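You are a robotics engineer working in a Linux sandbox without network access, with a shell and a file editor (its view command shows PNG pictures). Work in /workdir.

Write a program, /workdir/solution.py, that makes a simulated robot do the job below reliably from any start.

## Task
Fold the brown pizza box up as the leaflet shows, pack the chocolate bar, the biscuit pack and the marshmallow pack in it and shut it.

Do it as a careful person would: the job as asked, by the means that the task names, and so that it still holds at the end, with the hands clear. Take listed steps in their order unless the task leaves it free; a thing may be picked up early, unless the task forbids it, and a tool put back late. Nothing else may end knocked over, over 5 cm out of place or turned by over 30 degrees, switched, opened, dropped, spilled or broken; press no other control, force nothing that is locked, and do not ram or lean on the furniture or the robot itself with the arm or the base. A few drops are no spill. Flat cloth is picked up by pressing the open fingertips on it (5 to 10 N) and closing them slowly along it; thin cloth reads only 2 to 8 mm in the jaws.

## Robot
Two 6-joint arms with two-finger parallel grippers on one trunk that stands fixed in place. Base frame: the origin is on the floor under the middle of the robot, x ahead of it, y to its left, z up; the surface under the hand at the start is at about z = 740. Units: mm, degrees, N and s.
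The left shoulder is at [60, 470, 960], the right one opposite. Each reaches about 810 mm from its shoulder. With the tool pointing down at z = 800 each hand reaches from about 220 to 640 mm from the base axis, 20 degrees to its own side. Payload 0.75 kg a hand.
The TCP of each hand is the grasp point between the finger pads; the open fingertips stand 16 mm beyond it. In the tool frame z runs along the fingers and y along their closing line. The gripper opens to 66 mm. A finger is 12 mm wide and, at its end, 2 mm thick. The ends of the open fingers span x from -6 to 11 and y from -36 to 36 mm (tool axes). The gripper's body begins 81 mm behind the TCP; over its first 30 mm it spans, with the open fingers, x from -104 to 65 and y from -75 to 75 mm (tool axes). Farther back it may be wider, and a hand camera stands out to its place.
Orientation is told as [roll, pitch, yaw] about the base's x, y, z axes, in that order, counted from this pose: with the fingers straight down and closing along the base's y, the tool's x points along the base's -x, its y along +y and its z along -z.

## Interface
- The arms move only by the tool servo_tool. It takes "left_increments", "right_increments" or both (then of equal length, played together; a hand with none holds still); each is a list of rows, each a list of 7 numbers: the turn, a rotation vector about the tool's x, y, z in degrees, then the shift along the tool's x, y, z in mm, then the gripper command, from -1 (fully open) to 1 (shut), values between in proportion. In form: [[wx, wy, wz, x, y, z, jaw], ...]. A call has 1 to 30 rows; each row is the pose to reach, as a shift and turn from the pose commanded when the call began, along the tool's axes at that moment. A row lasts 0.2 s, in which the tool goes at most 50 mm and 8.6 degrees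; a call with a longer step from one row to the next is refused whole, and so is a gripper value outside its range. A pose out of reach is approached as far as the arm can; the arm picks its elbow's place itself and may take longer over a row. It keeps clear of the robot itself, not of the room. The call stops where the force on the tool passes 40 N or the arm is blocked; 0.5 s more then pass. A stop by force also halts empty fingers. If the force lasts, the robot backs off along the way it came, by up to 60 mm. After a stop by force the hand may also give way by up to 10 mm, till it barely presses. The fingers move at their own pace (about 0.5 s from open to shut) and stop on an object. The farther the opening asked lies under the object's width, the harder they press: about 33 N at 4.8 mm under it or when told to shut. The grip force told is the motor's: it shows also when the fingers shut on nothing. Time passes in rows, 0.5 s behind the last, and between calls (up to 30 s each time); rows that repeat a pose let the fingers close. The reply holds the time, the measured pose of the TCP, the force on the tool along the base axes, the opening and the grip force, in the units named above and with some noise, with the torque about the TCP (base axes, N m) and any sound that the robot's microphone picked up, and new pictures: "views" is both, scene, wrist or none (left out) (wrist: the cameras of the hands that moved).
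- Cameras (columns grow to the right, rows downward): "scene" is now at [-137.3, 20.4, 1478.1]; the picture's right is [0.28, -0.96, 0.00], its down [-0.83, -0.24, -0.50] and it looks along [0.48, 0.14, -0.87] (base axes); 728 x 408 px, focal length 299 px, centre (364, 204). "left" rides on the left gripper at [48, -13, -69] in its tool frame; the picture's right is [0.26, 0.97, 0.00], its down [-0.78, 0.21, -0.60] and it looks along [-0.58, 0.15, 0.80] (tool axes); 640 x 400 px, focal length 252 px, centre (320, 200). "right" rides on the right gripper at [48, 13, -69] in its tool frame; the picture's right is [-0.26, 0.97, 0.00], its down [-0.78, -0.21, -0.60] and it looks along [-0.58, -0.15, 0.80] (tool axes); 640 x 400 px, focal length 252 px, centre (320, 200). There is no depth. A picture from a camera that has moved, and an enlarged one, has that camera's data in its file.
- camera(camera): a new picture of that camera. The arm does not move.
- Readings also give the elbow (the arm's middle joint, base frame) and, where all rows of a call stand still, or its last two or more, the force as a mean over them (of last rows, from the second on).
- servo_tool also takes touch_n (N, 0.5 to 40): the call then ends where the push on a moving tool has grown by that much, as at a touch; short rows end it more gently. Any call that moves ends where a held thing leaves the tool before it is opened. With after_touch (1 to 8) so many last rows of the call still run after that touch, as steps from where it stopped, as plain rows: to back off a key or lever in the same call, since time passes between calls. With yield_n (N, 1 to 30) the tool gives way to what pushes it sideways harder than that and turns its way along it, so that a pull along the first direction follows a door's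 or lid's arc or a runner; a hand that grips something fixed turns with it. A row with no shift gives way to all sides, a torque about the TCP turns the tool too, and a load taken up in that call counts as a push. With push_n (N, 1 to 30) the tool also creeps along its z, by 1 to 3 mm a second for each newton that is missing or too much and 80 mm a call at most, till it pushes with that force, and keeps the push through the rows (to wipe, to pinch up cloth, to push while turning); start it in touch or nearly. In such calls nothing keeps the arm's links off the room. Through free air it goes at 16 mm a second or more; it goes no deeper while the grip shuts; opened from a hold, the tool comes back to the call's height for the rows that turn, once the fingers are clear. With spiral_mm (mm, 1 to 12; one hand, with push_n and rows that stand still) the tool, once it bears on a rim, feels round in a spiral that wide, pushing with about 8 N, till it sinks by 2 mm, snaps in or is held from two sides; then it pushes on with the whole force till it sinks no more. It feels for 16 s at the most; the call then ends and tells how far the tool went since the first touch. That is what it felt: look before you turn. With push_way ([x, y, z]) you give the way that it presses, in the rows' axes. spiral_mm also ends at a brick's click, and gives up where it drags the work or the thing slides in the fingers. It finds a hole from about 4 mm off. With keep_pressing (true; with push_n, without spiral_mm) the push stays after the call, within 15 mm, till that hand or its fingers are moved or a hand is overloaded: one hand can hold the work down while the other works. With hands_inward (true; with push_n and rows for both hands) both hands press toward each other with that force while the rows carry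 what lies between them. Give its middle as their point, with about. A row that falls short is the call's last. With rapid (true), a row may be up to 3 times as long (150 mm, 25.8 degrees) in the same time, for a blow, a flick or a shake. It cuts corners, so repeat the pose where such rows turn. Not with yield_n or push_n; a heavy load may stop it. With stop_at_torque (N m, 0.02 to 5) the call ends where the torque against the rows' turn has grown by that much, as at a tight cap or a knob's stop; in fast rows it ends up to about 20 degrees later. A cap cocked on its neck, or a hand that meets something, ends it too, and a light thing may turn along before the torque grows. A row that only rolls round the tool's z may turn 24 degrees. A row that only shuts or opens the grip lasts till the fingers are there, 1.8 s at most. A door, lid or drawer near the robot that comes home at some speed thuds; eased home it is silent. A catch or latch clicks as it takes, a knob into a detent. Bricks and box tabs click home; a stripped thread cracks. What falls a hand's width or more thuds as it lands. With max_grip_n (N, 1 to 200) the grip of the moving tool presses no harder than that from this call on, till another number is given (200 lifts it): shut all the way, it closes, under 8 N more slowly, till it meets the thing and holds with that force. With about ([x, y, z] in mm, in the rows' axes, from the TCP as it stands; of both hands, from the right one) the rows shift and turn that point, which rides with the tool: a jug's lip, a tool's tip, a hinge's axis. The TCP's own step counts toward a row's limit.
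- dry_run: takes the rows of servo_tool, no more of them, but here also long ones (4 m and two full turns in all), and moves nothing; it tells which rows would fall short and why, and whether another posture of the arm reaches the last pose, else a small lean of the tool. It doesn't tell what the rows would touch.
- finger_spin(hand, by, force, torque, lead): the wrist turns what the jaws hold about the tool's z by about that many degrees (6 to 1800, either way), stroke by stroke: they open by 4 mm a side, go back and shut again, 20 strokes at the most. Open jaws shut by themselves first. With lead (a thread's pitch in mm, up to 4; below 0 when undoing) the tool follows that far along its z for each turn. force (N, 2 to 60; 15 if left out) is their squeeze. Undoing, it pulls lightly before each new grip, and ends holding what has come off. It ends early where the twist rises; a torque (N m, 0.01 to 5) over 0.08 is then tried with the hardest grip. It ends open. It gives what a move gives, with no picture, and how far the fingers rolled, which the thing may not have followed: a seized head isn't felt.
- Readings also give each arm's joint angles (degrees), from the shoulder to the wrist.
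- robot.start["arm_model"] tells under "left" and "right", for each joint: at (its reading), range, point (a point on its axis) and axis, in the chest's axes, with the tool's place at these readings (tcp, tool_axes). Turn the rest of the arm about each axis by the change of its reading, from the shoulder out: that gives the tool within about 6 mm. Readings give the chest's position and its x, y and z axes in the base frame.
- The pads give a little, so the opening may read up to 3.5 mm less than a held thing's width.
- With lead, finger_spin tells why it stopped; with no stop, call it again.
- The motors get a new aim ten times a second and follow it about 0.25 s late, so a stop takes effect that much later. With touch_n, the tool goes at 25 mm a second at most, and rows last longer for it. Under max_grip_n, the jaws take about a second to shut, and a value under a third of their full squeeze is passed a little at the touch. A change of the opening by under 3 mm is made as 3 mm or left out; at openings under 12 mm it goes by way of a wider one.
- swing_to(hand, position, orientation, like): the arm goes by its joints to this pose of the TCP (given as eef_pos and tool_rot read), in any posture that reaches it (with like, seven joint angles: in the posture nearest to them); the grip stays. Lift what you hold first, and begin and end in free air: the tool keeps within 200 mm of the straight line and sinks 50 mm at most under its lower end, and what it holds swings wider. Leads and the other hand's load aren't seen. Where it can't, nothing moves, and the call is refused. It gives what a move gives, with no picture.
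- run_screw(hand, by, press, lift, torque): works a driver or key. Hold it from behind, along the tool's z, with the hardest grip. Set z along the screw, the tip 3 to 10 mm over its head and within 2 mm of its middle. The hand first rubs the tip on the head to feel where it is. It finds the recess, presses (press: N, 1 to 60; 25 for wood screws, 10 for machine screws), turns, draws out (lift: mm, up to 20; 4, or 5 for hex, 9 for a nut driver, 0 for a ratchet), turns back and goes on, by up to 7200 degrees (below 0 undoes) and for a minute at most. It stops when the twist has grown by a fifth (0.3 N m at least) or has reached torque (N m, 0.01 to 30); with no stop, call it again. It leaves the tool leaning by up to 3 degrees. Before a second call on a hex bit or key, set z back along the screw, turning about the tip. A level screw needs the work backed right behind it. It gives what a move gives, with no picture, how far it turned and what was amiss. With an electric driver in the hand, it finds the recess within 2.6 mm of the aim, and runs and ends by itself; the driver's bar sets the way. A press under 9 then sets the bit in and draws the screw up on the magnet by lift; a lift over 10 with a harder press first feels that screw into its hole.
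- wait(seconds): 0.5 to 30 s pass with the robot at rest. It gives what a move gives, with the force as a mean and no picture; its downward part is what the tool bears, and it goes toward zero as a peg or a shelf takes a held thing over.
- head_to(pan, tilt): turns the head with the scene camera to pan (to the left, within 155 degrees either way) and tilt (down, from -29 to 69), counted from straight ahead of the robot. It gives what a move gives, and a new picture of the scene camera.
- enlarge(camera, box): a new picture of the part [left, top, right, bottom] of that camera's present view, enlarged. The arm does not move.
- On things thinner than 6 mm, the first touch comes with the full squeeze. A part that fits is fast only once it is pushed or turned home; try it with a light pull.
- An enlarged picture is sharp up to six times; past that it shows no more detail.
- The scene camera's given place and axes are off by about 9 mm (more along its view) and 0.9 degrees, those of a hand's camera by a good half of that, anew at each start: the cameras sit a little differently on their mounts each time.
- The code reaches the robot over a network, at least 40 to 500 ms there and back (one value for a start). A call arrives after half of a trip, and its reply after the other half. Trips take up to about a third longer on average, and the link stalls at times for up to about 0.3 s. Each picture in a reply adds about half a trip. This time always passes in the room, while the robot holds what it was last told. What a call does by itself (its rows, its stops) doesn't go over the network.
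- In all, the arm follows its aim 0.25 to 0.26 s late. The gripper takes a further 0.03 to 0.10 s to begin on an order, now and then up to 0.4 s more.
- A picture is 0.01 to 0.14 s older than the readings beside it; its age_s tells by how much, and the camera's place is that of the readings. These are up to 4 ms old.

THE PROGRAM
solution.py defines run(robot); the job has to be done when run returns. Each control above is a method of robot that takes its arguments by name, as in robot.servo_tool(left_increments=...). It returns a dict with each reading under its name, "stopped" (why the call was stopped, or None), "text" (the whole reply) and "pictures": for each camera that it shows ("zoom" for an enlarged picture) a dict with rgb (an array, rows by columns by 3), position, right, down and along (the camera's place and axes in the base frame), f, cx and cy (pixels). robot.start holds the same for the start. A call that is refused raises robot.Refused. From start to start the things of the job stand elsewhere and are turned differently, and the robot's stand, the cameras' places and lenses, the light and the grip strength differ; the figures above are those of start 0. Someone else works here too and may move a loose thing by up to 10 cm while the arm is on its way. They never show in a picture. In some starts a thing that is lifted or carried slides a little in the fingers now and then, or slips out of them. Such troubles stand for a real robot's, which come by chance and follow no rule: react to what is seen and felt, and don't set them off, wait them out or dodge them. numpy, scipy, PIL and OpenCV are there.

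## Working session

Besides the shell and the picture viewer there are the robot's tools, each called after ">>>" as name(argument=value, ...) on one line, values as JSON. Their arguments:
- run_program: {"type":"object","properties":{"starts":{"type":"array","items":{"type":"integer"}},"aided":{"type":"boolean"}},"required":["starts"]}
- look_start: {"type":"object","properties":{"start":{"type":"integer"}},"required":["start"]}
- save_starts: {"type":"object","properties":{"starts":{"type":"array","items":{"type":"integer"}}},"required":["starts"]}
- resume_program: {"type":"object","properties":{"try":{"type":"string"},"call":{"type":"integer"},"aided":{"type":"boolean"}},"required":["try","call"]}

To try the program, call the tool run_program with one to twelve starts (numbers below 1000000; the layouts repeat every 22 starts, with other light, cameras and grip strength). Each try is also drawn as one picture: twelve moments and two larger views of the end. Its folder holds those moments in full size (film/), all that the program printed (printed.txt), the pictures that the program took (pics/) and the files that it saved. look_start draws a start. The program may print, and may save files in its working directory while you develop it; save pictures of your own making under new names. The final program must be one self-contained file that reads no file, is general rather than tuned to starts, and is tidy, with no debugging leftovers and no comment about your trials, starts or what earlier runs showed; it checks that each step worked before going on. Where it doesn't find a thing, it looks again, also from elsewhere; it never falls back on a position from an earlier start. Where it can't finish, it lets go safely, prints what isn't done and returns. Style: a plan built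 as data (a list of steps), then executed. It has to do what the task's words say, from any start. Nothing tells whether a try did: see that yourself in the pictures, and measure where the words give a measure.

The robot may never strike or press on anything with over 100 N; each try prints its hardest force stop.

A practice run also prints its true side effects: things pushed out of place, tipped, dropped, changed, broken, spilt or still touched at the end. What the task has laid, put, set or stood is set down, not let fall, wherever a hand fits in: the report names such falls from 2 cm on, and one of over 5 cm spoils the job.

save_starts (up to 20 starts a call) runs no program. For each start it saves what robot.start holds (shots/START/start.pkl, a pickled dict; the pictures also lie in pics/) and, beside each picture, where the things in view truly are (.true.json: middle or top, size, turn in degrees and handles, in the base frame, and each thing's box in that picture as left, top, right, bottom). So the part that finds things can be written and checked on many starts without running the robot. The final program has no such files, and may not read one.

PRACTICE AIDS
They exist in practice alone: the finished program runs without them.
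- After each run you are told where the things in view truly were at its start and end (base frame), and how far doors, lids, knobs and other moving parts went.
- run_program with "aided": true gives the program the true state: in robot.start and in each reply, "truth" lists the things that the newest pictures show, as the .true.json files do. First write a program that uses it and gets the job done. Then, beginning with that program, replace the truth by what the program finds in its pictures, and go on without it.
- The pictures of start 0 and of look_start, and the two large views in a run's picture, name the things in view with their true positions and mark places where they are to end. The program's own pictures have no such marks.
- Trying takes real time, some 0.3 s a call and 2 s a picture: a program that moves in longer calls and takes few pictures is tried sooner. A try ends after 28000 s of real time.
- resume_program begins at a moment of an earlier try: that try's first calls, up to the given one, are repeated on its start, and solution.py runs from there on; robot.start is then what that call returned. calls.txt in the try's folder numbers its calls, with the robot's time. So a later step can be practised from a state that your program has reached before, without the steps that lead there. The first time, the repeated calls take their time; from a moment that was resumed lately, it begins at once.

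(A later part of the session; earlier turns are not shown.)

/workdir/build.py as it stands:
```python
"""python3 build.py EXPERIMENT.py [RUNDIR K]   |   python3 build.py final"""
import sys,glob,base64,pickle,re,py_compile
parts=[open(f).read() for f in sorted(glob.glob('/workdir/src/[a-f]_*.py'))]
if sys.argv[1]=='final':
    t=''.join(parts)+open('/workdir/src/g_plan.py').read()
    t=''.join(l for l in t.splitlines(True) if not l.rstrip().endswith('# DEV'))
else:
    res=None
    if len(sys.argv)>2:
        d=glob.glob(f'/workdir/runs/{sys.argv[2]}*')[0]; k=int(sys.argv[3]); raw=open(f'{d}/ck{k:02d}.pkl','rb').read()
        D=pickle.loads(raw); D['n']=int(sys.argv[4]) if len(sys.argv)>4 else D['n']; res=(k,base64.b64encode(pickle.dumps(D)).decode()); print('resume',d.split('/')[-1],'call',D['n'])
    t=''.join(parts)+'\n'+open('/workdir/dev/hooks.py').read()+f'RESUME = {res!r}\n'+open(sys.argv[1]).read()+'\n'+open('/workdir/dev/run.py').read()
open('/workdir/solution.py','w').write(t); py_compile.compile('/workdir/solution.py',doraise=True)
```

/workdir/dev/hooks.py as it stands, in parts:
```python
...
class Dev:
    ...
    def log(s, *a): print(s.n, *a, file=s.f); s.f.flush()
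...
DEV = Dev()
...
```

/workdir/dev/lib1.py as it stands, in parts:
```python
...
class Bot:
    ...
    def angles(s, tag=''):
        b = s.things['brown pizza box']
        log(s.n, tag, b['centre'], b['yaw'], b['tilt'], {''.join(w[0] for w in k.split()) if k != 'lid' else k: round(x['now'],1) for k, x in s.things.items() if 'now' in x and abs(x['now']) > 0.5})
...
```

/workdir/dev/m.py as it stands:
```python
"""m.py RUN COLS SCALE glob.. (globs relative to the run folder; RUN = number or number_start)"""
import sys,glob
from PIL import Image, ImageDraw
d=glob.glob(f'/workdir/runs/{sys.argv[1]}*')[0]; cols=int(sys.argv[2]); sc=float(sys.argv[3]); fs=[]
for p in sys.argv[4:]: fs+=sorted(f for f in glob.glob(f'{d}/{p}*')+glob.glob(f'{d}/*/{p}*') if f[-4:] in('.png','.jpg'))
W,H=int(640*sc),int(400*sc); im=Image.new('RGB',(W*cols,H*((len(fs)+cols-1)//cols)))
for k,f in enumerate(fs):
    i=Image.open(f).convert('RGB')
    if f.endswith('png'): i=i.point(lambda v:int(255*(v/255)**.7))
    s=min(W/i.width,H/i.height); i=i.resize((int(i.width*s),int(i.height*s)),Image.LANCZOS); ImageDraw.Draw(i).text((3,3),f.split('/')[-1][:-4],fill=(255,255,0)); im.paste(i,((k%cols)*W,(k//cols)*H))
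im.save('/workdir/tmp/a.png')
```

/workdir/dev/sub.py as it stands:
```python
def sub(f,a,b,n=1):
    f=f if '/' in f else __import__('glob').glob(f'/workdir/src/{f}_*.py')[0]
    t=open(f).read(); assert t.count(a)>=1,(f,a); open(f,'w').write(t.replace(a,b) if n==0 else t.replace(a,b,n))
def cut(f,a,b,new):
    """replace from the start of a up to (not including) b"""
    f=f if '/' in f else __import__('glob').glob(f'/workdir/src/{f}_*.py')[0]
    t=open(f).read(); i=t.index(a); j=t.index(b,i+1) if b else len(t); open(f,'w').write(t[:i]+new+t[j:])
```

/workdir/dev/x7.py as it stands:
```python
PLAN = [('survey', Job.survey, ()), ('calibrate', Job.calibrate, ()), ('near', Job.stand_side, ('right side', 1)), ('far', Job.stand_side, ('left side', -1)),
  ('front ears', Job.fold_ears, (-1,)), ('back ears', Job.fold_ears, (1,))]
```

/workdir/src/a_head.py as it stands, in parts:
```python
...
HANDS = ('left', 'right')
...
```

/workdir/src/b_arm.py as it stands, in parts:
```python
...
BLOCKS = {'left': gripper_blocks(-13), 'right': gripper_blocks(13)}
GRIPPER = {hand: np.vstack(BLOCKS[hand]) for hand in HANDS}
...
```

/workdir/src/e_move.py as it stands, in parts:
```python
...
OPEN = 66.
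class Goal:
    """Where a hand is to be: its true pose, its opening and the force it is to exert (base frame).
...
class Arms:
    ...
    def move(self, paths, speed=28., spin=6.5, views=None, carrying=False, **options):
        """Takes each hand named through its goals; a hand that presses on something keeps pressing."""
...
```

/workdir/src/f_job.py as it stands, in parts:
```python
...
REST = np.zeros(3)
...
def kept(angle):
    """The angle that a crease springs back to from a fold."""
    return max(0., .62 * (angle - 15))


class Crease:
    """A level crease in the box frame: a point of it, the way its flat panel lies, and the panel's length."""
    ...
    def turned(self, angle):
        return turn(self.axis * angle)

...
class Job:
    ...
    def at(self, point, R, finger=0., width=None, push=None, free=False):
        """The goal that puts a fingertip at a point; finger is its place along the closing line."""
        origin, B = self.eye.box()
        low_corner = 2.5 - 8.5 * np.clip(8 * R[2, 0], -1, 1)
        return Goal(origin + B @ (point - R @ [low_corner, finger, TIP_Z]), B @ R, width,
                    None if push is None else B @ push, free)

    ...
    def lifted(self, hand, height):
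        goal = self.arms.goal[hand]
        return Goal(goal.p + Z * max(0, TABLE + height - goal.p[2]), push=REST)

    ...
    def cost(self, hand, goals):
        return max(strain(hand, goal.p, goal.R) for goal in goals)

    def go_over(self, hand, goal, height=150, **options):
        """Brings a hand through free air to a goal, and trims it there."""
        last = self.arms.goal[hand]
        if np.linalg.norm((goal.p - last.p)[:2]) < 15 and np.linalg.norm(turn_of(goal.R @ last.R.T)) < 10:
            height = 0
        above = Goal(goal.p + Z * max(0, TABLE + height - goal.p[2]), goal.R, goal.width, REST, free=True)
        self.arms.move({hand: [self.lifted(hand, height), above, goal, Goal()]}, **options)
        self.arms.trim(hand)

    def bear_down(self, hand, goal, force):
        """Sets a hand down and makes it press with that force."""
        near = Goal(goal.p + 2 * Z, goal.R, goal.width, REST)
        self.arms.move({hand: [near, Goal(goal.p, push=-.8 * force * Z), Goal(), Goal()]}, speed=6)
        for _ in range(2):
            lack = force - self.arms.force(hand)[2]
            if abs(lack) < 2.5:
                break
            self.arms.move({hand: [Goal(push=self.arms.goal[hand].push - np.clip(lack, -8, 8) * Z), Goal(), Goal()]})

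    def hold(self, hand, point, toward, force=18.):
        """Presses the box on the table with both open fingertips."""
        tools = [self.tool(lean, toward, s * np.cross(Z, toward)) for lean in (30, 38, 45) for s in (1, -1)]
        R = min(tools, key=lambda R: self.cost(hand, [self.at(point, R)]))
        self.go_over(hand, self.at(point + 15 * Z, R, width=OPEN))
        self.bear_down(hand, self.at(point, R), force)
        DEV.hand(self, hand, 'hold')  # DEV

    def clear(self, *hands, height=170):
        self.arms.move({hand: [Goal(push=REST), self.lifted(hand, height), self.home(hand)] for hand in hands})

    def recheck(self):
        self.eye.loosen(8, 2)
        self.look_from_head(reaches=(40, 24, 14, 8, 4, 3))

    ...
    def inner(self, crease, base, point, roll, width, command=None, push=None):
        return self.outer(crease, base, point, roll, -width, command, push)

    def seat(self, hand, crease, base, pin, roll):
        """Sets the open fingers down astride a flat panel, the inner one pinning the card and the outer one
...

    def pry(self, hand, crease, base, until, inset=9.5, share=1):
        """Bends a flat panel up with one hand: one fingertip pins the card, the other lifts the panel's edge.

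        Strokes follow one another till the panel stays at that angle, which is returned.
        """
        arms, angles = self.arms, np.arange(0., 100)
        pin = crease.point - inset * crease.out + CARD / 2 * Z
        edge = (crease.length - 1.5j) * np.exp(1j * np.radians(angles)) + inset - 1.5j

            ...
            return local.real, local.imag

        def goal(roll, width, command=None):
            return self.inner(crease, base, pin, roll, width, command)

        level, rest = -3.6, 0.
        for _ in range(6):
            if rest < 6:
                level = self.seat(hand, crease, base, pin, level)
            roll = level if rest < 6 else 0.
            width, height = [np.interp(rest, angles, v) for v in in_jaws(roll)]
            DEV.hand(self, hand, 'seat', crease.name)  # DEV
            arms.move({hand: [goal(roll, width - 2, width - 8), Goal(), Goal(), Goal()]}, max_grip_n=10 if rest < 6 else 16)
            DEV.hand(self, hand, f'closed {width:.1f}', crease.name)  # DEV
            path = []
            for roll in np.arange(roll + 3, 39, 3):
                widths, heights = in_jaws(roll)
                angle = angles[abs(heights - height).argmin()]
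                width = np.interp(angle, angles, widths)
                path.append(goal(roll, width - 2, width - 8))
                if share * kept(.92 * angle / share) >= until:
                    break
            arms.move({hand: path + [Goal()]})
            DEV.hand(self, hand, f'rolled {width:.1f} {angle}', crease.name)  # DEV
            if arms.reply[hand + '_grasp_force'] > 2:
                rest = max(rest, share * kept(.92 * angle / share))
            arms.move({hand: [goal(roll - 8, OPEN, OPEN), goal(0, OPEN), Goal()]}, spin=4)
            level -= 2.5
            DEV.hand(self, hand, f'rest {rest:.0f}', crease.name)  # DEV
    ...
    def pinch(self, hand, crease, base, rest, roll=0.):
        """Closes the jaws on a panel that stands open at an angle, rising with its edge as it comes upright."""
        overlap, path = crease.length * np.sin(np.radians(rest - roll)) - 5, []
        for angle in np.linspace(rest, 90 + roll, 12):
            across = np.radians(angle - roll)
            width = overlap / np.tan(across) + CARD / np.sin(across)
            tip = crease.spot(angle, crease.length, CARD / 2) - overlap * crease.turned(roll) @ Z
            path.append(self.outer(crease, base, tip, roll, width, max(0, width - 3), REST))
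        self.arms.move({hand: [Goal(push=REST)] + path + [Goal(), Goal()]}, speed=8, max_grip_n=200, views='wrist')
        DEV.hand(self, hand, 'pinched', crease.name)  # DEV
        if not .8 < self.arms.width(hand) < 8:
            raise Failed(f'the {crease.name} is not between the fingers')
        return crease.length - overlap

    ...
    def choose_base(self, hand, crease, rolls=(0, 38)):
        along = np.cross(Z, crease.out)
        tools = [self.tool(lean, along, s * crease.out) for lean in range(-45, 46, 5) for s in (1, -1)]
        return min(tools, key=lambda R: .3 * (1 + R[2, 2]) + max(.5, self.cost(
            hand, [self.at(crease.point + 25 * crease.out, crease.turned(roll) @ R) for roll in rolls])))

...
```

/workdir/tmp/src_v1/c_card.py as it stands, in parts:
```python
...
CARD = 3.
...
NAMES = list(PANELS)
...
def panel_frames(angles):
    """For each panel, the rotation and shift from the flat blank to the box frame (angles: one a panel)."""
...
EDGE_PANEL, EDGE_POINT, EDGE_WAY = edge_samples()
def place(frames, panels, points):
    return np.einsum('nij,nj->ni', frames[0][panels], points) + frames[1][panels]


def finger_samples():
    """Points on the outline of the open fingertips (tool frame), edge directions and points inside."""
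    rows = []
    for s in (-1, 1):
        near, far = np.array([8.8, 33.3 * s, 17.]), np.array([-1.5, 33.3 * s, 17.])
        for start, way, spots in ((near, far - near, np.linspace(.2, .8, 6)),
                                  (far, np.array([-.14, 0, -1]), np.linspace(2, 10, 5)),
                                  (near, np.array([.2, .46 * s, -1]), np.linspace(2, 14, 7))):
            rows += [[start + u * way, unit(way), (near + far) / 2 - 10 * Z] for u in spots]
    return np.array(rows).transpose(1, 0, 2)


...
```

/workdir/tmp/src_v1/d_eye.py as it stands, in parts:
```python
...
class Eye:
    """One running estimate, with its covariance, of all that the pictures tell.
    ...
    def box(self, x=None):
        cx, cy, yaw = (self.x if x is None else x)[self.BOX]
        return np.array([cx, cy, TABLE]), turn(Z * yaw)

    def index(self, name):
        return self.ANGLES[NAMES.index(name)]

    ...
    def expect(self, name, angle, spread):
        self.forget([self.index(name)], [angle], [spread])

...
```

```bash
cd /workdir && python3 - <<'E'
import sys; sys.path.insert(0,'dev')
from sub import *
sub('c','def finger_samples():','''def on_panel(name, point, angles):
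    """Where a point of the flat blank lies when the creases named stand at these angles."""
    return place(panel_frames([angles.get(k, 0.) for k in NAMES]), [NAMES.index(name)], np.array([point], float))[0]


def finger_samples():''')
sub('f','''    def go_over(self''','''    def room(self, hand, goal):
        """How far the body of the gripper keeps from the card."""
        origin, B = self.eye.box()
        points = (place(panel_frames(self.eye.x[Eye.ANGLES]), EDGE_PANEL, EDGE_POINT) @ B.T + origin - goal.p) @ goal.R
        return min(np.maximum(part[0] - points, points - part[-1]).max(1).min() for part in BLOCKS[hand])

    def go_over(self''')
sub('f','''for lean in (30, 38, 45) for s in (1, -1)]
        R = min(tools, key=lambda R: self.cost(hand, [self.at(point, R)]))''','''for lean in (15, 22, 30, 38, 45) for s in (1, -1)]
        R = min(tools, key=lambda R: max(.5, self.cost(hand, [self.at(point, R)]), 1.6 - self.room(hand, self.at(point, R)) / 20) - R[2, 2] / 2)
        DEV.log('hold', R[:, 2], R[:, 0], self.room(hand, self.at(point, R)))  # DEV''')
t=open('src/f_job.py').read()
t+='''
    def raise_front(self):
        """Lifts the front wall upright by the edge of the inner wall that hangs on it."""
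        hand, crease = 'left', Crease('inner', (0, -151), -Y, 51.3)
        base = self.choose_base(hand, crease)
        self.hold('right', np.array([0, 45, CARD]), -Y)
        radius = self.pinch(hand, crease, base, self.pry(hand, crease, base, 22, inset=8, share=2))

        def carried(front, over):
            point = on_panel('inner', (0, -151 - radius, CARD / 2), {'front': front, 'rim': over / 2, 'inner': over / 2})
            return self.at(point, crease.turned(front + over - 90) @ base, push=-2 * Z)
        self.arms.move({hand: [carried(*pose) for pose in np.linspace((0, 90), (55, 45), 8)]
                        + [carried(*pose) for pose in np.linspace((55, 45), (95, 36), 8)] + [Goal(), Goal()]}, views='wrist')
        DEV.hand(self, hand, 'up', 'front', 'rim', 'inner', 'right front ear', 'right side')  # DEV
        self.arms.move({hand: [carried(*pose) for pose in np.linspace((95, 36), (58, 36), 6)]
                        + [Goal(push=REST), Goal(width=30), Goal(width=48), Goal(), self.lifted(hand, 150)]}, views='wrist')
        DEV.hand(self, hand, 'left', 'front', 'rim', 'inner', 'right front ear', 'right side')  # DEV
        for name, angle in (('front', 50), ('rim', 18), ('inner', 18)):
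            self.eye.expect(name, angle, 8)

    def roll_inner(self):
        """One fingertip takes the inner wall over and down while the other backs the front wall."""
        hand, crease = 'left', Crease('inner', (0, -96.6), -Y, 51.3)
        base = self.choose_base(hand, crease, (-35, 0))

        def pushing(front, over, outside=0.):
            point = on_panel('inner', (0, -190, -outside), {'front': front, 'rim': over / 2, 'inner': over / 2})
            lean = np.interp(over, (60, 135), (35, 0))
            width = 50 if over < 90 else min(50, (point[1] + 98.1 + np.interp(over, (90, 130), (6, 0))) / np.cos(np.radians(lean)))
            return self.inner(crease, base, point, -lean, width, width)
        front, over = self.eye.angle('front'), self.eye.angle('rim') + self.eye.angle('inner')
        self.go_over(hand, pushing(front, over, 22), height=150)
        names = 'front', 'rim', 'inner', 'right front ear', 'right side', 'left front ear', 'left side'  # DEV
        for path in (np.linspace((front, over), (90, 45), 8), np.linspace((90, 45), (90, 90), 6), np.linspace((90, 90), (90, 130), 6), np.linspace((90, 130), (90, 170), 6)):
            self.arms.move({hand: [pushing(*pose) for pose in path] + [Goal()]}, speed=8, views='both')
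            DEV.hand(self, hand, f'{path[-1]}', *names)  # DEV
        self.arms.move({hand: [self.at(np.array([0, -93.4, 12]), base), Goal(width=0), Goal(), Goal()]}, speed=8, views='both')
        DEV.hand(self, hand, 'shut', *names)  # DEV
        self.arms.move({hand: [Goal(width=30), Goal(), self.lifted(hand, 110)]})
        self.clear(*HANDS)
        for name in ('front', 'rim', 'inner', 'right side', 'left side', 'right front ear', 'left front ear'):
            self.eye.expect(name, 90, 3)
        self.recheck()
'''
open('src/f_job.py','w').write(t)
open('dev/x7.py','w').write('''PLAN = [('survey', Job.survey, ()), ('calibrate', Job.calibrate, ()), ('near', Job.stand_side, ('right side', 1)), ('far', Job.stand_side, ('left side', -1)),
  ('front ears', Job.fold_ears, (-1,)), ('back ears', Job.fold_ears, (1,)), ('front', Job.raise_front, ()), ('inner', Job.roll_inner, ())]
''')
E
python3 build.py dev/x7.py 039 5 && python3 dev/fake2.py 14 4 && grep -n "hold \[" tmp/log.txt
```

```text
resume 039_start14 call 92
EXC            ~~~~~~~~^^^^^^^^^^^^^^^^^^^^^^^^^^^^^^^^^^^^^^^^^^
  File "solution.py", line 765, in pry
    raise Failed(f'the {crease.name} could not be lifted')
x.Failed: the inner could not be lifted

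start 14 calls 141 pics 26 s 224 36r:far602 116l:hands14 116r:hands14 128l:hands14 128r:hands14 131l:hands14 131r:hands14 134l:hands14 134r:hands14 137l:hands14 137r:hands14 140l:hands14 140r:hands14 13
EXC            ~~~~~~~~^^^^^^^^^^^^^^^^^^^^^^^^^^^^^^^^^^^^^^^^^^
  File "solution.py", line 765, in pry
    raise Failed(f'the {crease.name} could not be lifted')
x.Failed: the inner could not be lifted

start 4 calls 141 pics 26 s 228 36r:far611 37r:far607,sh 38r:far607,sh 39r:far607,sh 40r:far606,sh 41r:far604,sh 42r:far603,sh 43r:far601,sh 44r:sh 45r:sh 46r:sh 52r:roll 57r:far601,sh 58r:roll 39
44:62 hold [ 0.  -0.7 -0.7] [ 0.   0.7 -0.7] 40.29038066738505
56:79 hold [ 0.   0.6 -0.8] [-0.  -0.8 -0.6] 25.55311312199335
68:95 hold [ 0.  -0.3 -1. ] [ 0.   1.  -0.3] 24.918449577226646
```

```bash
cd /workdir && python3 - <<'E'
import sys; sys.path.insert(0,'dev')
from sub import *
sub('f','1.6 - self.room(hand, self.at(point, R)) / 20) - R[2, 2] / 2)','1.4 - self.room(hand, self.at(point, R)) / 20)\n                + (GRIPPER[hand] @ R.T @ toward).max() / 200 + (1 + R[2, 2]))')
sub('f','base, 22, inset=8','base, 18, inset=8')
E
python3 build.py dev/x7.py 039 5 && python3 dev/fake2.py 14 && grep -n "hold \[" tmp/log.txt
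```

```text
resume 039_start14 call 92
EXC            ~~~~~~~~^^^^^^^^^^^^^^^^^^^^^^^^^^^^^^^^^^^^^^^^^^
  File "solution.py", line 766, in pry
    raise Failed(f'the {crease.name} could not be lifted')
x.Failed: the inner could not be lifted

start 14 calls 141 pics 26 s 226 36r:far602 1
44:62 hold [ 0.  -0.4 -0.9] [ 0.  -0.9  0.4] 51.62122044428814
56:78 hold [ 0.   0.4 -0.9] [0.  0.9 0.4] 31.09097140848766
68:94 hold [ 0.  -0.4 -0.9] [ 0.  -0.9  0.4] 18.510999538220098
```

```bash
cd /workdir && python3 - <<'E'
import sys; sys.path.insert(0,'dev')
from sub import *
sub('f','base, 18, inset=8','base, 16, inset=10, most=45')
sub('f','inset=9.5, share=1):','inset=9.5, most=39, share=1):')
sub('f','np.arange(roll + 3, 39, 3)','np.arange(roll + 3, most + .1, 3)')
sub('f',"""        base = self.choose_base(hand, crease)
        self.hold('right'""","""        base = self.choose_base(hand, crease, (0, 45))
        self.hold('right'""")
sub('f','np.sin(np.radians(rest - roll)) - 5, []','np.sin(np.radians(rest - roll)) - min(5, rest / 5), []')
E
python3 build.py dev/x7.py 039 5 && python3 dev/fake2.py 14 && grep -n "rest" tmp/log.txt
```

```text
resume 039_start14 call 92
start 14 calls 131 pics 34 s 228 36r:far602 121l:far656,sh,hands1 121r:hands1 122l:far627,sh,hands8 122r:hands2 5
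19:26 rest 15 r [82.  51.2  3. ] [148.   51.2   3. ] dR [-0. -0. -0.] F [0 0 0] T [ 0  4 -1] w 66.0 g 10 rs nan
23:29 rest 25 r [82.  51.2  3. ] [148.   51.2   3. ] dR [ 0. -0.  0.] F [0 0 0] T [ 0  4 -1] w 66.0 g 10 rs nan
33:53 rest 15 r [-148.    45.3    3.4] [-82.   45.3   3.4] dR [ 0. -0.  0.] F [0 0 0] T [ 0  4 -1] w 66.0 g 10 ls nan
37:56 rest 25 r [-148.    45.3    3.4] [-82.   45.3   3.4] dR [ 0. -0.  0.] F [0 0 0] T [ 0  4 -1] w 66.0 g 10 ls nan
73:116 rest 9 l [  -6.9 -141.     5.5] [  -6.9 -207.     5.5] dR [ 0. -0. -0.] F [0 0 0] T [ 2  3 -1] w 66.0 g 10 inner nan
77:119 rest 17 l [  -6.9 -141.     5.5] [  -6.9 -207.     5.5] dR [ 0. -0. -0.] F [0 0 0] T [ 2  3 -1] w 66.0 g 10 inner nan
```

```bash
cd /workdir && python3 - <<'E'
import sys; sys.path.insert(0,'dev')
from sub import *
sub('f','np.linspace((0, 90), (55, 45), 8)','np.linspace((0, 90), (55, 40), 8)')
sub('f','np.linspace((55, 45), (95, 36), 8)','np.linspace((55, 40), (92, 10), 8)')
sub('f','np.linspace((95, 36), (58, 36), 6)','np.linspace((92, 10), (58, 20), 6)')
sub('f',"(('front', 50), ('rim', 18), ('inner', 18))","(('front', 50), ('rim', 10), ('inner', 10))")
E
python3 build.py dev/x7.py 039 5 && python3 dev/fake2.py 14
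```

```text
resume 039_start14 call 92
start 14 calls 131 pics 34 s 226 36r:far602 1
```

>>> resume_program(try="039_start14", call=92, aided=true)

```text
start 14: the program ran to its end; ended at 281 s after 17 calls; force stops 1, the hardest at 47 N; side effects: treat box is still touched; picture: runs/040_start14/film.png
truly, at the start (base frame, mm): brown pizza box middle [388.0, -53.0, 741.0], turned -176.0 degrees; chocolate bar middle [351.0, 333.0, 748.0], turned -100.0 degrees; brown pizza box inside top [388.0, -54.0, 743.0], turned -176.0 degrees; biscuit pack middle [461.0, 275.0, 751.0], turned -115.0 degrees; marshmallow pack middle [577.0, 292.0, 751.0], turned 71.0 degrees; brown pizza box right side middle [271.0, -61.0, 741.0], turned to 0.0 degrees (shut 90.0, open 0.0); brown pizza box right back ear middle [280.0, -183.0, 741.0], turned to 0.0 degrees (shut 90.0, open 0.0); brown pizza box right front ear middle [262.0, 61.0, 741.0], turned to -0.0 degrees (shut 90.0, open 0.0); brown pizza box front wall middle [379.0, 69.0, 741.0], turned to -0.0 degrees (shut 90.0, open 0.0); brown pizza box back wall middle [397.0, -174.0, 741.0], turned to -0.0 degrees (shut 90.0, open 0.0); brown pizza box wall top middle [376.0, 98.0, 741.0], turned to -0.0 degrees (shut 90.0, open 0.0); brown pizza box inner wall middle [374.0, 127.0, 741.0], turned to 0.0 degrees (shut 90.0, open 0.0); brown pizza box left side middle [505.0, -44.0, 741.0], turned to 0.0 degrees (shut 90.0, open 0.0); brown pizza box right lid wing middle [299.0, -303.0, 741.0], turned to 0.0 degrees (shut 90.0, open 0.0); brown pizza box left back ear middle [514.0, -165.0, 741.0], turned to 0.0 degrees (shut 90.0, open 0.0); brown pizza box left front ear middle [495.0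, 78.0, 741.0], turned to -0.0 degrees (shut 90.0, open 0.0)
truly, at the end (base frame, mm): brown pizza box middle [383.0, -60.0, 741.0], turned -177.0 degrees; chocolate bar middle [351.0, 333.0, 748.0], turned -100.0 degrees; brown pizza box inside top [383.0, -62.0, 743.0], turned -177.0 degrees; biscuit pack middle [461.0, 275.0, 751.0], turned -115.0 degrees; marshmallow pack middle [577.0, 292.0, 751.0], turned 71.0 degrees; brown pizza box inner wall middle [372.0, 115.0, 755.0], turned to 28.8 degrees (shut 90.0, open 0.0); brown pizza box wall top middle [374.0, 91.0, 742.0], turned to 1.9 degrees (shut 90.0, open 0.0); brown pizza box front wall middle [376.0, 62.0, 742.0], turned to 0.0 degrees (shut 90.0, open 0.0); brown pizza box back wall middle [390.0, -182.0, 741.0], turned to 0.0 degrees (shut 90.0, open 0.0); brown pizza box left front ear middle [455.0, 50.0, 776.0], turned to 64.3 degrees (shut 90.0, open 0.0); brown pizza box right front ear middle [295.0, 42.0, 776.0], turned to 61.4 degrees (shut 90.0, open 0.0); brown pizza box right back ear middle [308.0, -170.0, 777.0], turned to 65.8 degrees (shut 90.0, open 0.0); brown pizza box left back ear middle [468.0, -161.0, 776.0], turned to 64.6 degrees (shut 90.0, open 0.0); brown pizza box right side middle [279.0, -66.0, 764.0], turned to 60.5 degrees (shut 90.0, open 0.0); brown pizza box left side middle [485.0, -54.0, 765.0], turned to 64.5 degrees (shut 90.0, open 0.0); brown pizza box lid middle [397.0, -299.0, 741.0], turned to -0.0 degrees (shut 90.0, open 0.0)
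truly, parts that move: brown pizza box right side turns from 90 (shut) to 0 (open) degrees: 0 at the start, 0 to 88.2 on the way, 60.5 at the end; brown pizza box right back ear turns from 90 (shut) to 0 (open) degrees: 0 at the start, 0 to 127.2 on the way, 65.8 at the end; brown pizza box right front ear turns from 90 (shut) to 0 (open) degrees: -0 at the start, -2.9 to 119.8 on the way, 61.4 at the end; brown pizza box front wall turns from 90 (shut) to 0 (open) degrees: -0 at the start, -0.1 to 0.4 on the way, 0 at the end; brown pizza box back wall turns from 90 (shut) to 0 (open) degrees: -0 at the start, -0.1 to 0.2 on the way, 0 at the end; brown pizza box wall top turns from 90 (shut) to 0 (open) degrees: -0 at the start, -0 to 9.9 on the way, 1.9 at the end; brown pizza box inner wall turns from 90 (shut) to 0 (open) degrees: 0 at the start, 0 to 63.1 on the way, 28.8 at the end; brown pizza box left side turns from 90 (shut) to 0 (open) degrees: 0 at the start, 0 to 126.3 on the way, 64.5 at the end
EXC 
<run_path>.Failed: a move was stopped: stopped in row 2 (left hand): the force on the tool passed its limit at 47 N (the readings are from after the stop); the commanded pose is now the measured one
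```

```bash
cd /workdir && ./L 040 | head -30; cut -c1-400 runs/040_start14/calls.txt | tail -8
```

```text
93 == 6 front
93 hold [0. -0.3 -1. ] [0. -1. 0.3] 22.840506456912948
97 hold r [34.2 36.8 2.9] [-31.6 36.4 3.3] F [-6 -6 14] T [2 1 8] w 65.8 g 0.0
103 seat l [-4.4 -142. 4.2] [-6.2 -207.4 1.8] F [0 0 18] T [48 -7 -38] w 65.4 g 0.0 inner -0.0
104 closed 61.4 l [-4.3 -142.5 4.7] [-4.5 -203.2 2.3] F [0 -1 19] T [19 -2 -14] w 60.7 g 7.7 inner -0.0
105 rolled 57.1 53.0 l [-3.6 -142.2 4.7] [-3.2 -182.2 41. ] F [5 -8 27] T [-13 -5 32] w 54.0 g 8.6 inner 43.2
106 rest 12 l [-4.8 -141.6 4.1] [-3.3 -207.3 4.1] F [0 0 20] T [60 -12 0] w 65.7 g 0.1 inner 16.5
106 seat l [-4.8 -141.6 4.1] [-3.3 -207.3 4.1] F [0 0 20] T [60 -12 0] w 65.7 g 0.1 inner 16.5
107 closed 60.5 l [-4.8 -143.4 4.2] [-3.5 -198.1 3.7] F [0 0 15] T [65 6 -5] w 54.7 g 8.0 inner 16.9
108 rolled 55.4 61.0 l [-4. -143.1 5.1] [-2.3 -179.8 37.3] F [7 -10 26] T [0 21 38] w 48.8 g 6.4 inner 63.1
109 STOP stopped in row 2 (left hand): the force on the tool passed its limit at 47 N (the readings are from after the stop); the
109 lf.pinch(hand, crease, base, self.pry(hand, crease, base, 16, inset=10, most=45, share=2))
 ~~~~~~~~^^^^^^^^^^^^^^^^^^^^^^^^^^^^^^^^^^^^^^^^^^^^^^^^^^^^
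 File "solution.py", line 761, in pry
 arms.move({hand: [goal(roll - 8, OPEN, OPEN), goal(0, OPEN), Goal()]}, spin=4)
 ~~~~~~~~~^^^^^^^^^^^^^^^^^^^^^^^^^^^^^^^^^^^^^^^^^^^^^^^^^^^^^^^^^^^^^^^^^^^^^
 File "solution.py", line 537, in move
 raise Failed(f'a move was stopped: {reply["stopped"]}')
<run_path>.Failed: a move was stopped: stopped in row 2 (left hand): the force on the tool passed its limit at 47 N (the readings are from after the stop); the commanded pose is now the meas

102 265.1 s servo_tool
103 266.2 s servo_tool
104 267.7 s servo_tool
105 271.6 s servo_tool
106 274.7 s servo_tool
107 276.2 s servo_tool
108 279.9 s servo_tool
109 280.8 s servo_tool
```

```bash
cd /workdir && python3 - <<'E'
import sys; sys.path.insert(0,'dev')
from sub import *
sub('f','base, 16, inset=10, most=45, share=2','base, 25, inset=11')
sub('f','inset=9.5, most=39, share=1):','inset=9.5):')
sub('f','np.arange(roll + 3, most + .1, 3)','np.arange(roll + 3, 39.1, 3)')
sub('f','self.choose_base(hand, crease, (0, 45))','self.choose_base(hand, crease)')
sub('f','share * kept(.92 * angle / share)','kept(.92 * angle)',0)
sub('f',"Crease('inner', (0, -151), -Y, 51.3)","Crease('inner', (0, -154.2), -Y, 48.1)")
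sub('f',"(0, -151 - radius, CARD / 2), {'front': front, 'rim': over / 2, 'inner': over / 2}","(0, -154.2 - radius, CARD / 2), {'front': front, 'rim': over / 3, 'inner': 2 * over / 3}")
sub('f','''        def goal(roll, width, command=None):
            return self.inner(crease, base, pin, roll, width, command)''','''        def goal(roll, width, command=None, push=None):
            return self.inner(crease, base, pin, roll, width, command, push)''')
sub('f','''                level = self.seat(hand, crease, base, pin, level)
''','''                level = self.seat(hand, crease, base, pin, level)
            else:
                self.bear_down(hand, goal(0, OPEN), 18, 0)
''')
sub('f','[goal(roll - 8, OPEN, OPEN), goal(0, OPEN), Goal()], spin=4'.replace('], spin',']}, spin'),'[Goal(push=-7 * Z), goal(roll - 8, OPEN, OPEN), goal(0, OPEN), Goal()]}, spin=4')
sub('f','def bear_down(self, hand, goal, force):','def bear_down(self, hand, goal, force, start=2):')
sub('f','''        near = Goal(goal.p + 2 * Z, goal.R, goal.width, REST)
        self.arms.move({hand: [near, Goal''','''        near = [Goal(goal.p + start * Z, goal.R, goal.width, REST)] if start else []
        self.arms.move({hand: near + [Goal''')
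sub('f','np.linspace((55, 40), (92, 10), 8)','np.linspace((55, 45), (92, 20), 8)')
sub('f','np.linspace((0, 90), (55, 40), 8)','np.linspace((0, 90), (55, 45), 8)')
sub('f','np.linspace((92, 10), (58, 20), 6)','np.linspace((92, 20), (58, 25), 6)')
sub('f',"(('front', 50), ('rim', 10), ('inner', 10))","(('front', 50), ('rim', 8), ('inner', 18))")
E
python3 build.py dev/x7.py 039 5 && python3 dev/fake2.py 14
```

```text
resume 039_start14 call 92
start 14 calls 142 pics 34 s 241 39r:far602 1
```

>>> resume_program(try="039_start14", call=92, aided=true)

```text
start 14: the program ran to its end; ended at 334 s after 35 calls; force stops 0; side effects: none; picture: runs/041_start14/film.png
truly, at the start (base frame, mm): brown pizza box middle [388.0, -53.0, 741.0], turned -176.0 degrees; chocolate bar middle [351.0, 333.0, 748.0], turned -100.0 degrees; brown pizza box inside top [388.0, -54.0, 743.0], turned -176.0 degrees; biscuit pack middle [461.0, 275.0, 751.0], turned -115.0 degrees; marshmallow pack middle [577.0, 292.0, 751.0], turned 71.0 degrees; brown pizza box right side middle [271.0, -61.0, 741.0], turned to 0.0 degrees (shut 90.0, open 0.0); brown pizza box right back ear middle [280.0, -183.0, 741.0], turned to 0.0 degrees (shut 90.0, open 0.0); brown pizza box right front ear middle [262.0, 61.0, 741.0], turned to -0.0 degrees (shut 90.0, open 0.0); brown pizza box front wall middle [379.0, 69.0, 741.0], turned to -0.0 degrees (shut 90.0, open 0.0); brown pizza box back wall middle [397.0, -174.0, 741.0], turned to -0.0 degrees (shut 90.0, open 0.0); brown pizza box wall top middle [376.0, 98.0, 741.0], turned to -0.0 degrees (shut 90.0, open 0.0); brown pizza box inner wall middle [374.0, 127.0, 741.0], turned to 0.0 degrees (shut 90.0, open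 0.0); brown pizza box left side middle [505.0, -44.0, 741.0], turned to 0.0 degrees (shut 90.0, open 0.0); brown pizza box right lid wing middle [299.0, -303.0, 741.0], turned to 0.0 degrees (shut 90.0, open 0.0); brown pizza box left back ear middle [514.0, -165.0, 741.0], turned to 0.0 degrees (shut 90.0, open 0.0); brown pizza box left front ear middle [495.0, 78.0, 741.0], turned to -0.0 degrees (shut 90.0, open 0.0)
truly, at the end (base frame, mm): brown pizza box middle [384.0, -63.0, 742.0], turned -177.0 degrees; chocolate bar middle [351.0, 333.0, 748.0], turned -100.0 degrees; brown pizza box inside top [384.0, -64.0, 743.0], turned -177.0 degrees; biscuit pack middle [461.0, 275.0, 751.0], turned -115.0 degrees; marshmallow pack middle [577.0, 292.0, 751.0], turned 71.0 degrees; brown pizza box right lid wing middle [289.0, -310.0, 742.0], turned to 0.1 degrees (shut 90.0, open 0.0); brown pizza box lid flap middle [401.0, -414.0, 742.0], turned to 0.0 degrees (shut 90.0, open 0.0); brown pizza box lid middle [396.0, -302.0, 741.0], turned to -0.0 degrees (shut 90.0, open 0.0); brown pizza box right back ear middle [310.0, -171.0, 776.0], turned to 65.7 degrees (shut 90.0, open 0.0); brown pizza box inner wall middle [378.0, 64.0, 814.0], turned to 39.5 degrees (shut 90.0, open 0.0); brown pizza box left lid wing middle [503.0, -300.0, 742.0], turned to 0.5 degrees (shut 90.0, open 0.0); brown pizza box back wall middle [390.0, -185.0, 742.0], turned to -0.0 degrees (shut 90.0, open 0.0); brown pizza box wall top middle [377.0, 65.0, 786.0], turned to 1.2 degrees (shut 90.0, open 0.0); brown pizza box left back ear middle [468.0, -164.0, 776.0], turned to 64.4 degrees (shut 90.0, open 0.0); brown pizza box right front ear middle [301.0, 36.0, 777.0], turned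 to 72.1 degrees (shut 90.0, open 0.0); brown pizza box front wall middle [378.0, 48.0, 763.0], turned to 55.1 degrees (shut 90.0, open 0.0)
truly, parts that move: brown pizza box right side turns from 90 (shut) to 0 (open) degrees: 0 at the start, 0 to 67.9 on the way, 63.7 at the end; brown pizza box right back ear turns from 90 (shut) to 0 (open) degrees: 0 at the start, 0 to 65.8 on the way, 65.7 at the end; brown pizza box right front ear turns from 90 (shut) to 0 (open) degrees: -0 at the start, -0 to 128.8 on the way, 72.1 at the end; brown pizza box front wall turns from 90 (shut) to 0 (open) degrees: -0 at the start, -0.1 to 101.2 on the way, 55.1 at the end; brown pizza box back wall turns from 90 (shut) to 0 (open) degrees: -0 at the start, -0 to -0 on the way, -0 at the end; brown pizza box wall top turns from 90 (shut) to 0 (open) degrees: -0 at the start, -0 to 12.8 on the way, 1.2 at the end; brown pizza box inner wall turns from 90 (shut) to 0 (open) degrees: 0 at the start, 0 to 73.2 on the way, 39.5 at the end; brown pizza box left side turns from 90 (shut) to 0 (open) degrees: 0 at the start, 0 to 69 on the way, 64.8 at the end
```

```bash
cd /workdir && ./L 041 | sed -n '8,40p'; python3 dev/m.py 041 3 0.62 120_ 121_ 122_ 123_ ; ls runs/041_start14/pics
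```

```text
111 seat l [-7.2 -208.1 4.2] [-8.7 -142.1 5.3] F [-3 5 12] T [58 13 0] w 66.0 g 0.2 inner 11.3
112 closed 57.3 l [-6.1 -200.1 4.4] [-7.8 -145.8 5. ] F [0 0 18] T [50 8 -1] w 54.3 g 12.2 inner 11.4
113 rolled 52.2 61.0 l [-5.2 -187.7 34. ] [-7.1 -147.3 5.1] F [8 -15 29] T [14 11 20] w 49.7 g 14.1 inner 47.1
114 rest 25 l [-9.5 -208.4 5.3] [-10.3 -142.4 5.4] F [-1 3 3] T [4 7 7] w 66.0 g 0.2 inner 20.5
115 pinched l [-10.6 -152.6 40.3] [-10.6 -150.5 40.3] F [0 -4 3] T [33 -6 -15] w 2.1 g 31.6 inner 73.2
116 up l [-7.5 -81.4 91.6] [-7.5 -79.5 90.8] F [6 -14 -1] T [-1 18 -11] w 2.0 g 32.4 front 88.7 rim 0.2 inner 25.1 rfe 91.2 rs 59.3
117 left l [-8. -96.5 132.7] [-8. -49.1 138.3] F [3 -7 0] T [9 5 -5] w 47.8 g 0.0 front 43.7 rim 0.0 inner 31.4 rfe 61.7 rs 59.3
117 ck6 box [384.8 -64.3 183.2] 0.8 [384.0, -63.0, 741.0] 183.0 0 front 50~8/44 rim 8~8/0 inner 18~8/31 rs 60~0/59 rfe 61~0/62 rbe 66~0/66 ls 64~0/61 lfe 64~0/64 lbe 65~0/64
117 == 7 inner
120 [90. 45.] l [4.6 -71.2 86.5] [4.3 -112.9 57.5] F [4 -5 2] T [7 5 2] w 50.8 g 0.1 front 84.3 rim 4.4 inner 48.4 rfe 92.2 rs 59.2 lfe 91.3 ls 60.8
121 [90. 90.] l [4.7 -49.1 72.4] [4.5 -96.7 52.7] F [4 -3 7] T [38 6 11] w 51.5 g 1.6 front 98.1 rim 6.1 inner 57.4 rfe 118.8 rs 63.9 lfe 118.1 ls 65.2
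122 [90. 130.] l [4.6 -45. 65.3] [4.2 -81.2 61.4] F [4 -6 20] T [63 -2 6] w 36.4 g 1.5 front 101.2 rim 8.9 inner 60.8 rfe 128.8 rs 67.9 lfe 127.8 ls 69.0
123 [90. 170.] l [4.4 -50.9 65.9] [4.2 -68.4 64.1] F [-7 17 23] T [36 -5 6] w 17.6 g 6.4 front 95.4 rim 9.2 inner 67.0 rfe 123.2 rs 66.8 lfe 122.2 ls 67.8
124 shut l [4.7 -57.3 67.4] [4.7 -57.3 67.4] F [-7 18 27] T [25 -2 3] w 0.0 g 25.1 front 89.1 rim 9.1 inner 71.5 rfe 115.7 rs 65.4 lfe 114.6 ls 66.5
127 ck7 box [385.8 -67.9 182.6] 0.91 [384.0, -63.0, 742.0] 183.0 0 front 55~0/55 rim 1~0/1 inner 40~0/40 rs 64~0/64 rfe 72~0/72 rbe 66~0/66 ls 65~0/65 lfe 83~0/83 lbe 64~0/64
126_zoom.json
126_zoom.png
127_scene.json
127_scene.png
134_left.json
134_left.png
134_right.json
134_right.png
152_left.json
152_left.png
152_right.json
152_right.png
153_left.json
153_left.png
153_right.json
153_right.png
154_left.json
154_left.png
154_right.json
154_right.png
158_left.json
158_left.png
158_right.json
158_right.png
158_scene.json
158_scene.png
159_left.json
159_left.png
159_right.json
159_right.png
159_scene.json
159_scene.png
160_left.json
160_left.png
160_right.json
160_right.png
160_scene.json
160_scene.png
161_left.json
161_left.png
161_right.json
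161_right.png
161_scene.json
161_scene.png
162_left.json
162_left.png
162_right.json
162_right.png
162_scene.json
162_scene.png
165_zoom.json
165_zoom.pngTraceback (most recent call last):
    fh = fp.fileno()
         ^^^^^^^^^
AttributeError: '_idat' object has no attribute 'fileno'

During handling of the above exception, another exception occurred:

Traceback (most recent call last):
  File "/workdir/dev/m.py", line 11, in <module>
    im.save('/workdir/tmp/a.png')
    ~~~~~~~^^^^^^^^^^^^^^^^^^^^^^
ValueError: cannot write empty image
```

```bash
cd /workdir && ./L 041 | sed -n '3,7p'; python3 dev/m.py 041 3 0.66 158_left 159_left 160_left 158_right 159_right 160_right
```

```text
97 hold r [34.4 37.4 2.9] [-31.6 36.6 3.1] F [-5 -5 14] T [2 18 1] w 66.0 g 0.0
105 seat l [-7.5 -210.1 2.9] [-7.2 -144.2 5.2] F [0 1 16] T [38 11 -26] w 66.0 g 0.1 inner -0.0
106 closed 59.2 l [-6. -202.6 2.7] [-6.9 -144.8 5.1] F [0 -1 17] T [43 15 -9] w 57.9 g 8.6 inner -0.0
107 rolled 55.5 47.0 l [-4.9 -187.8 37.7] [-6. -143.8 5.5] F [8 -14 28] T [33 12 7] w 54.5 g 8.1 inner 32.2
108 rest 18 l [-8.3 -207.8 5.4] [-8.8 -142. 5.3] F [-2 2 3] T [4 0 5] w 65.8 g 0.0 inner 11.3
```

View /workdir/tmp/a.png

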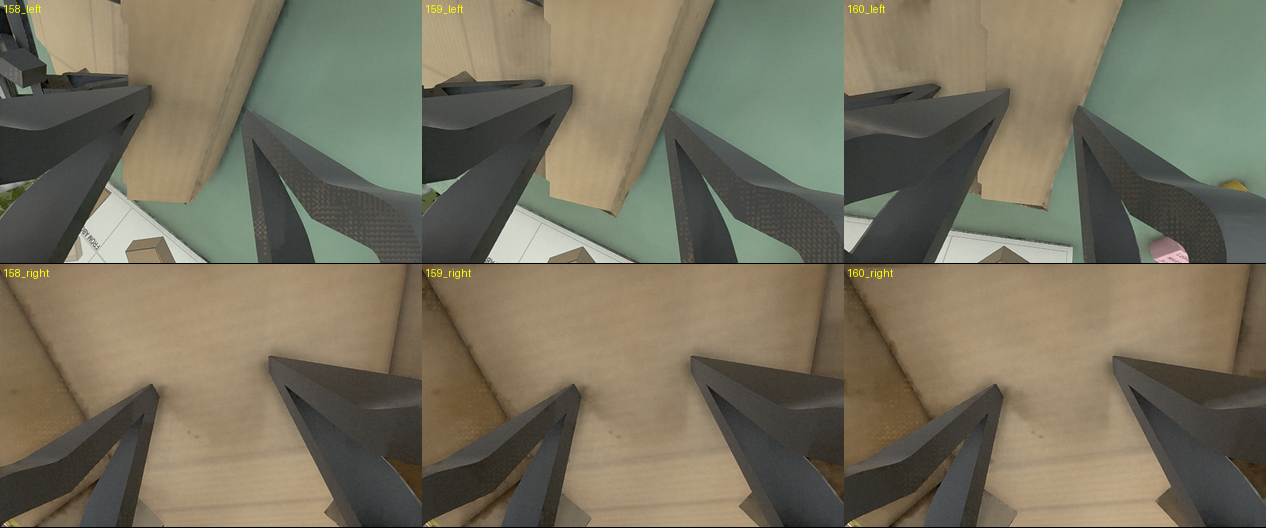

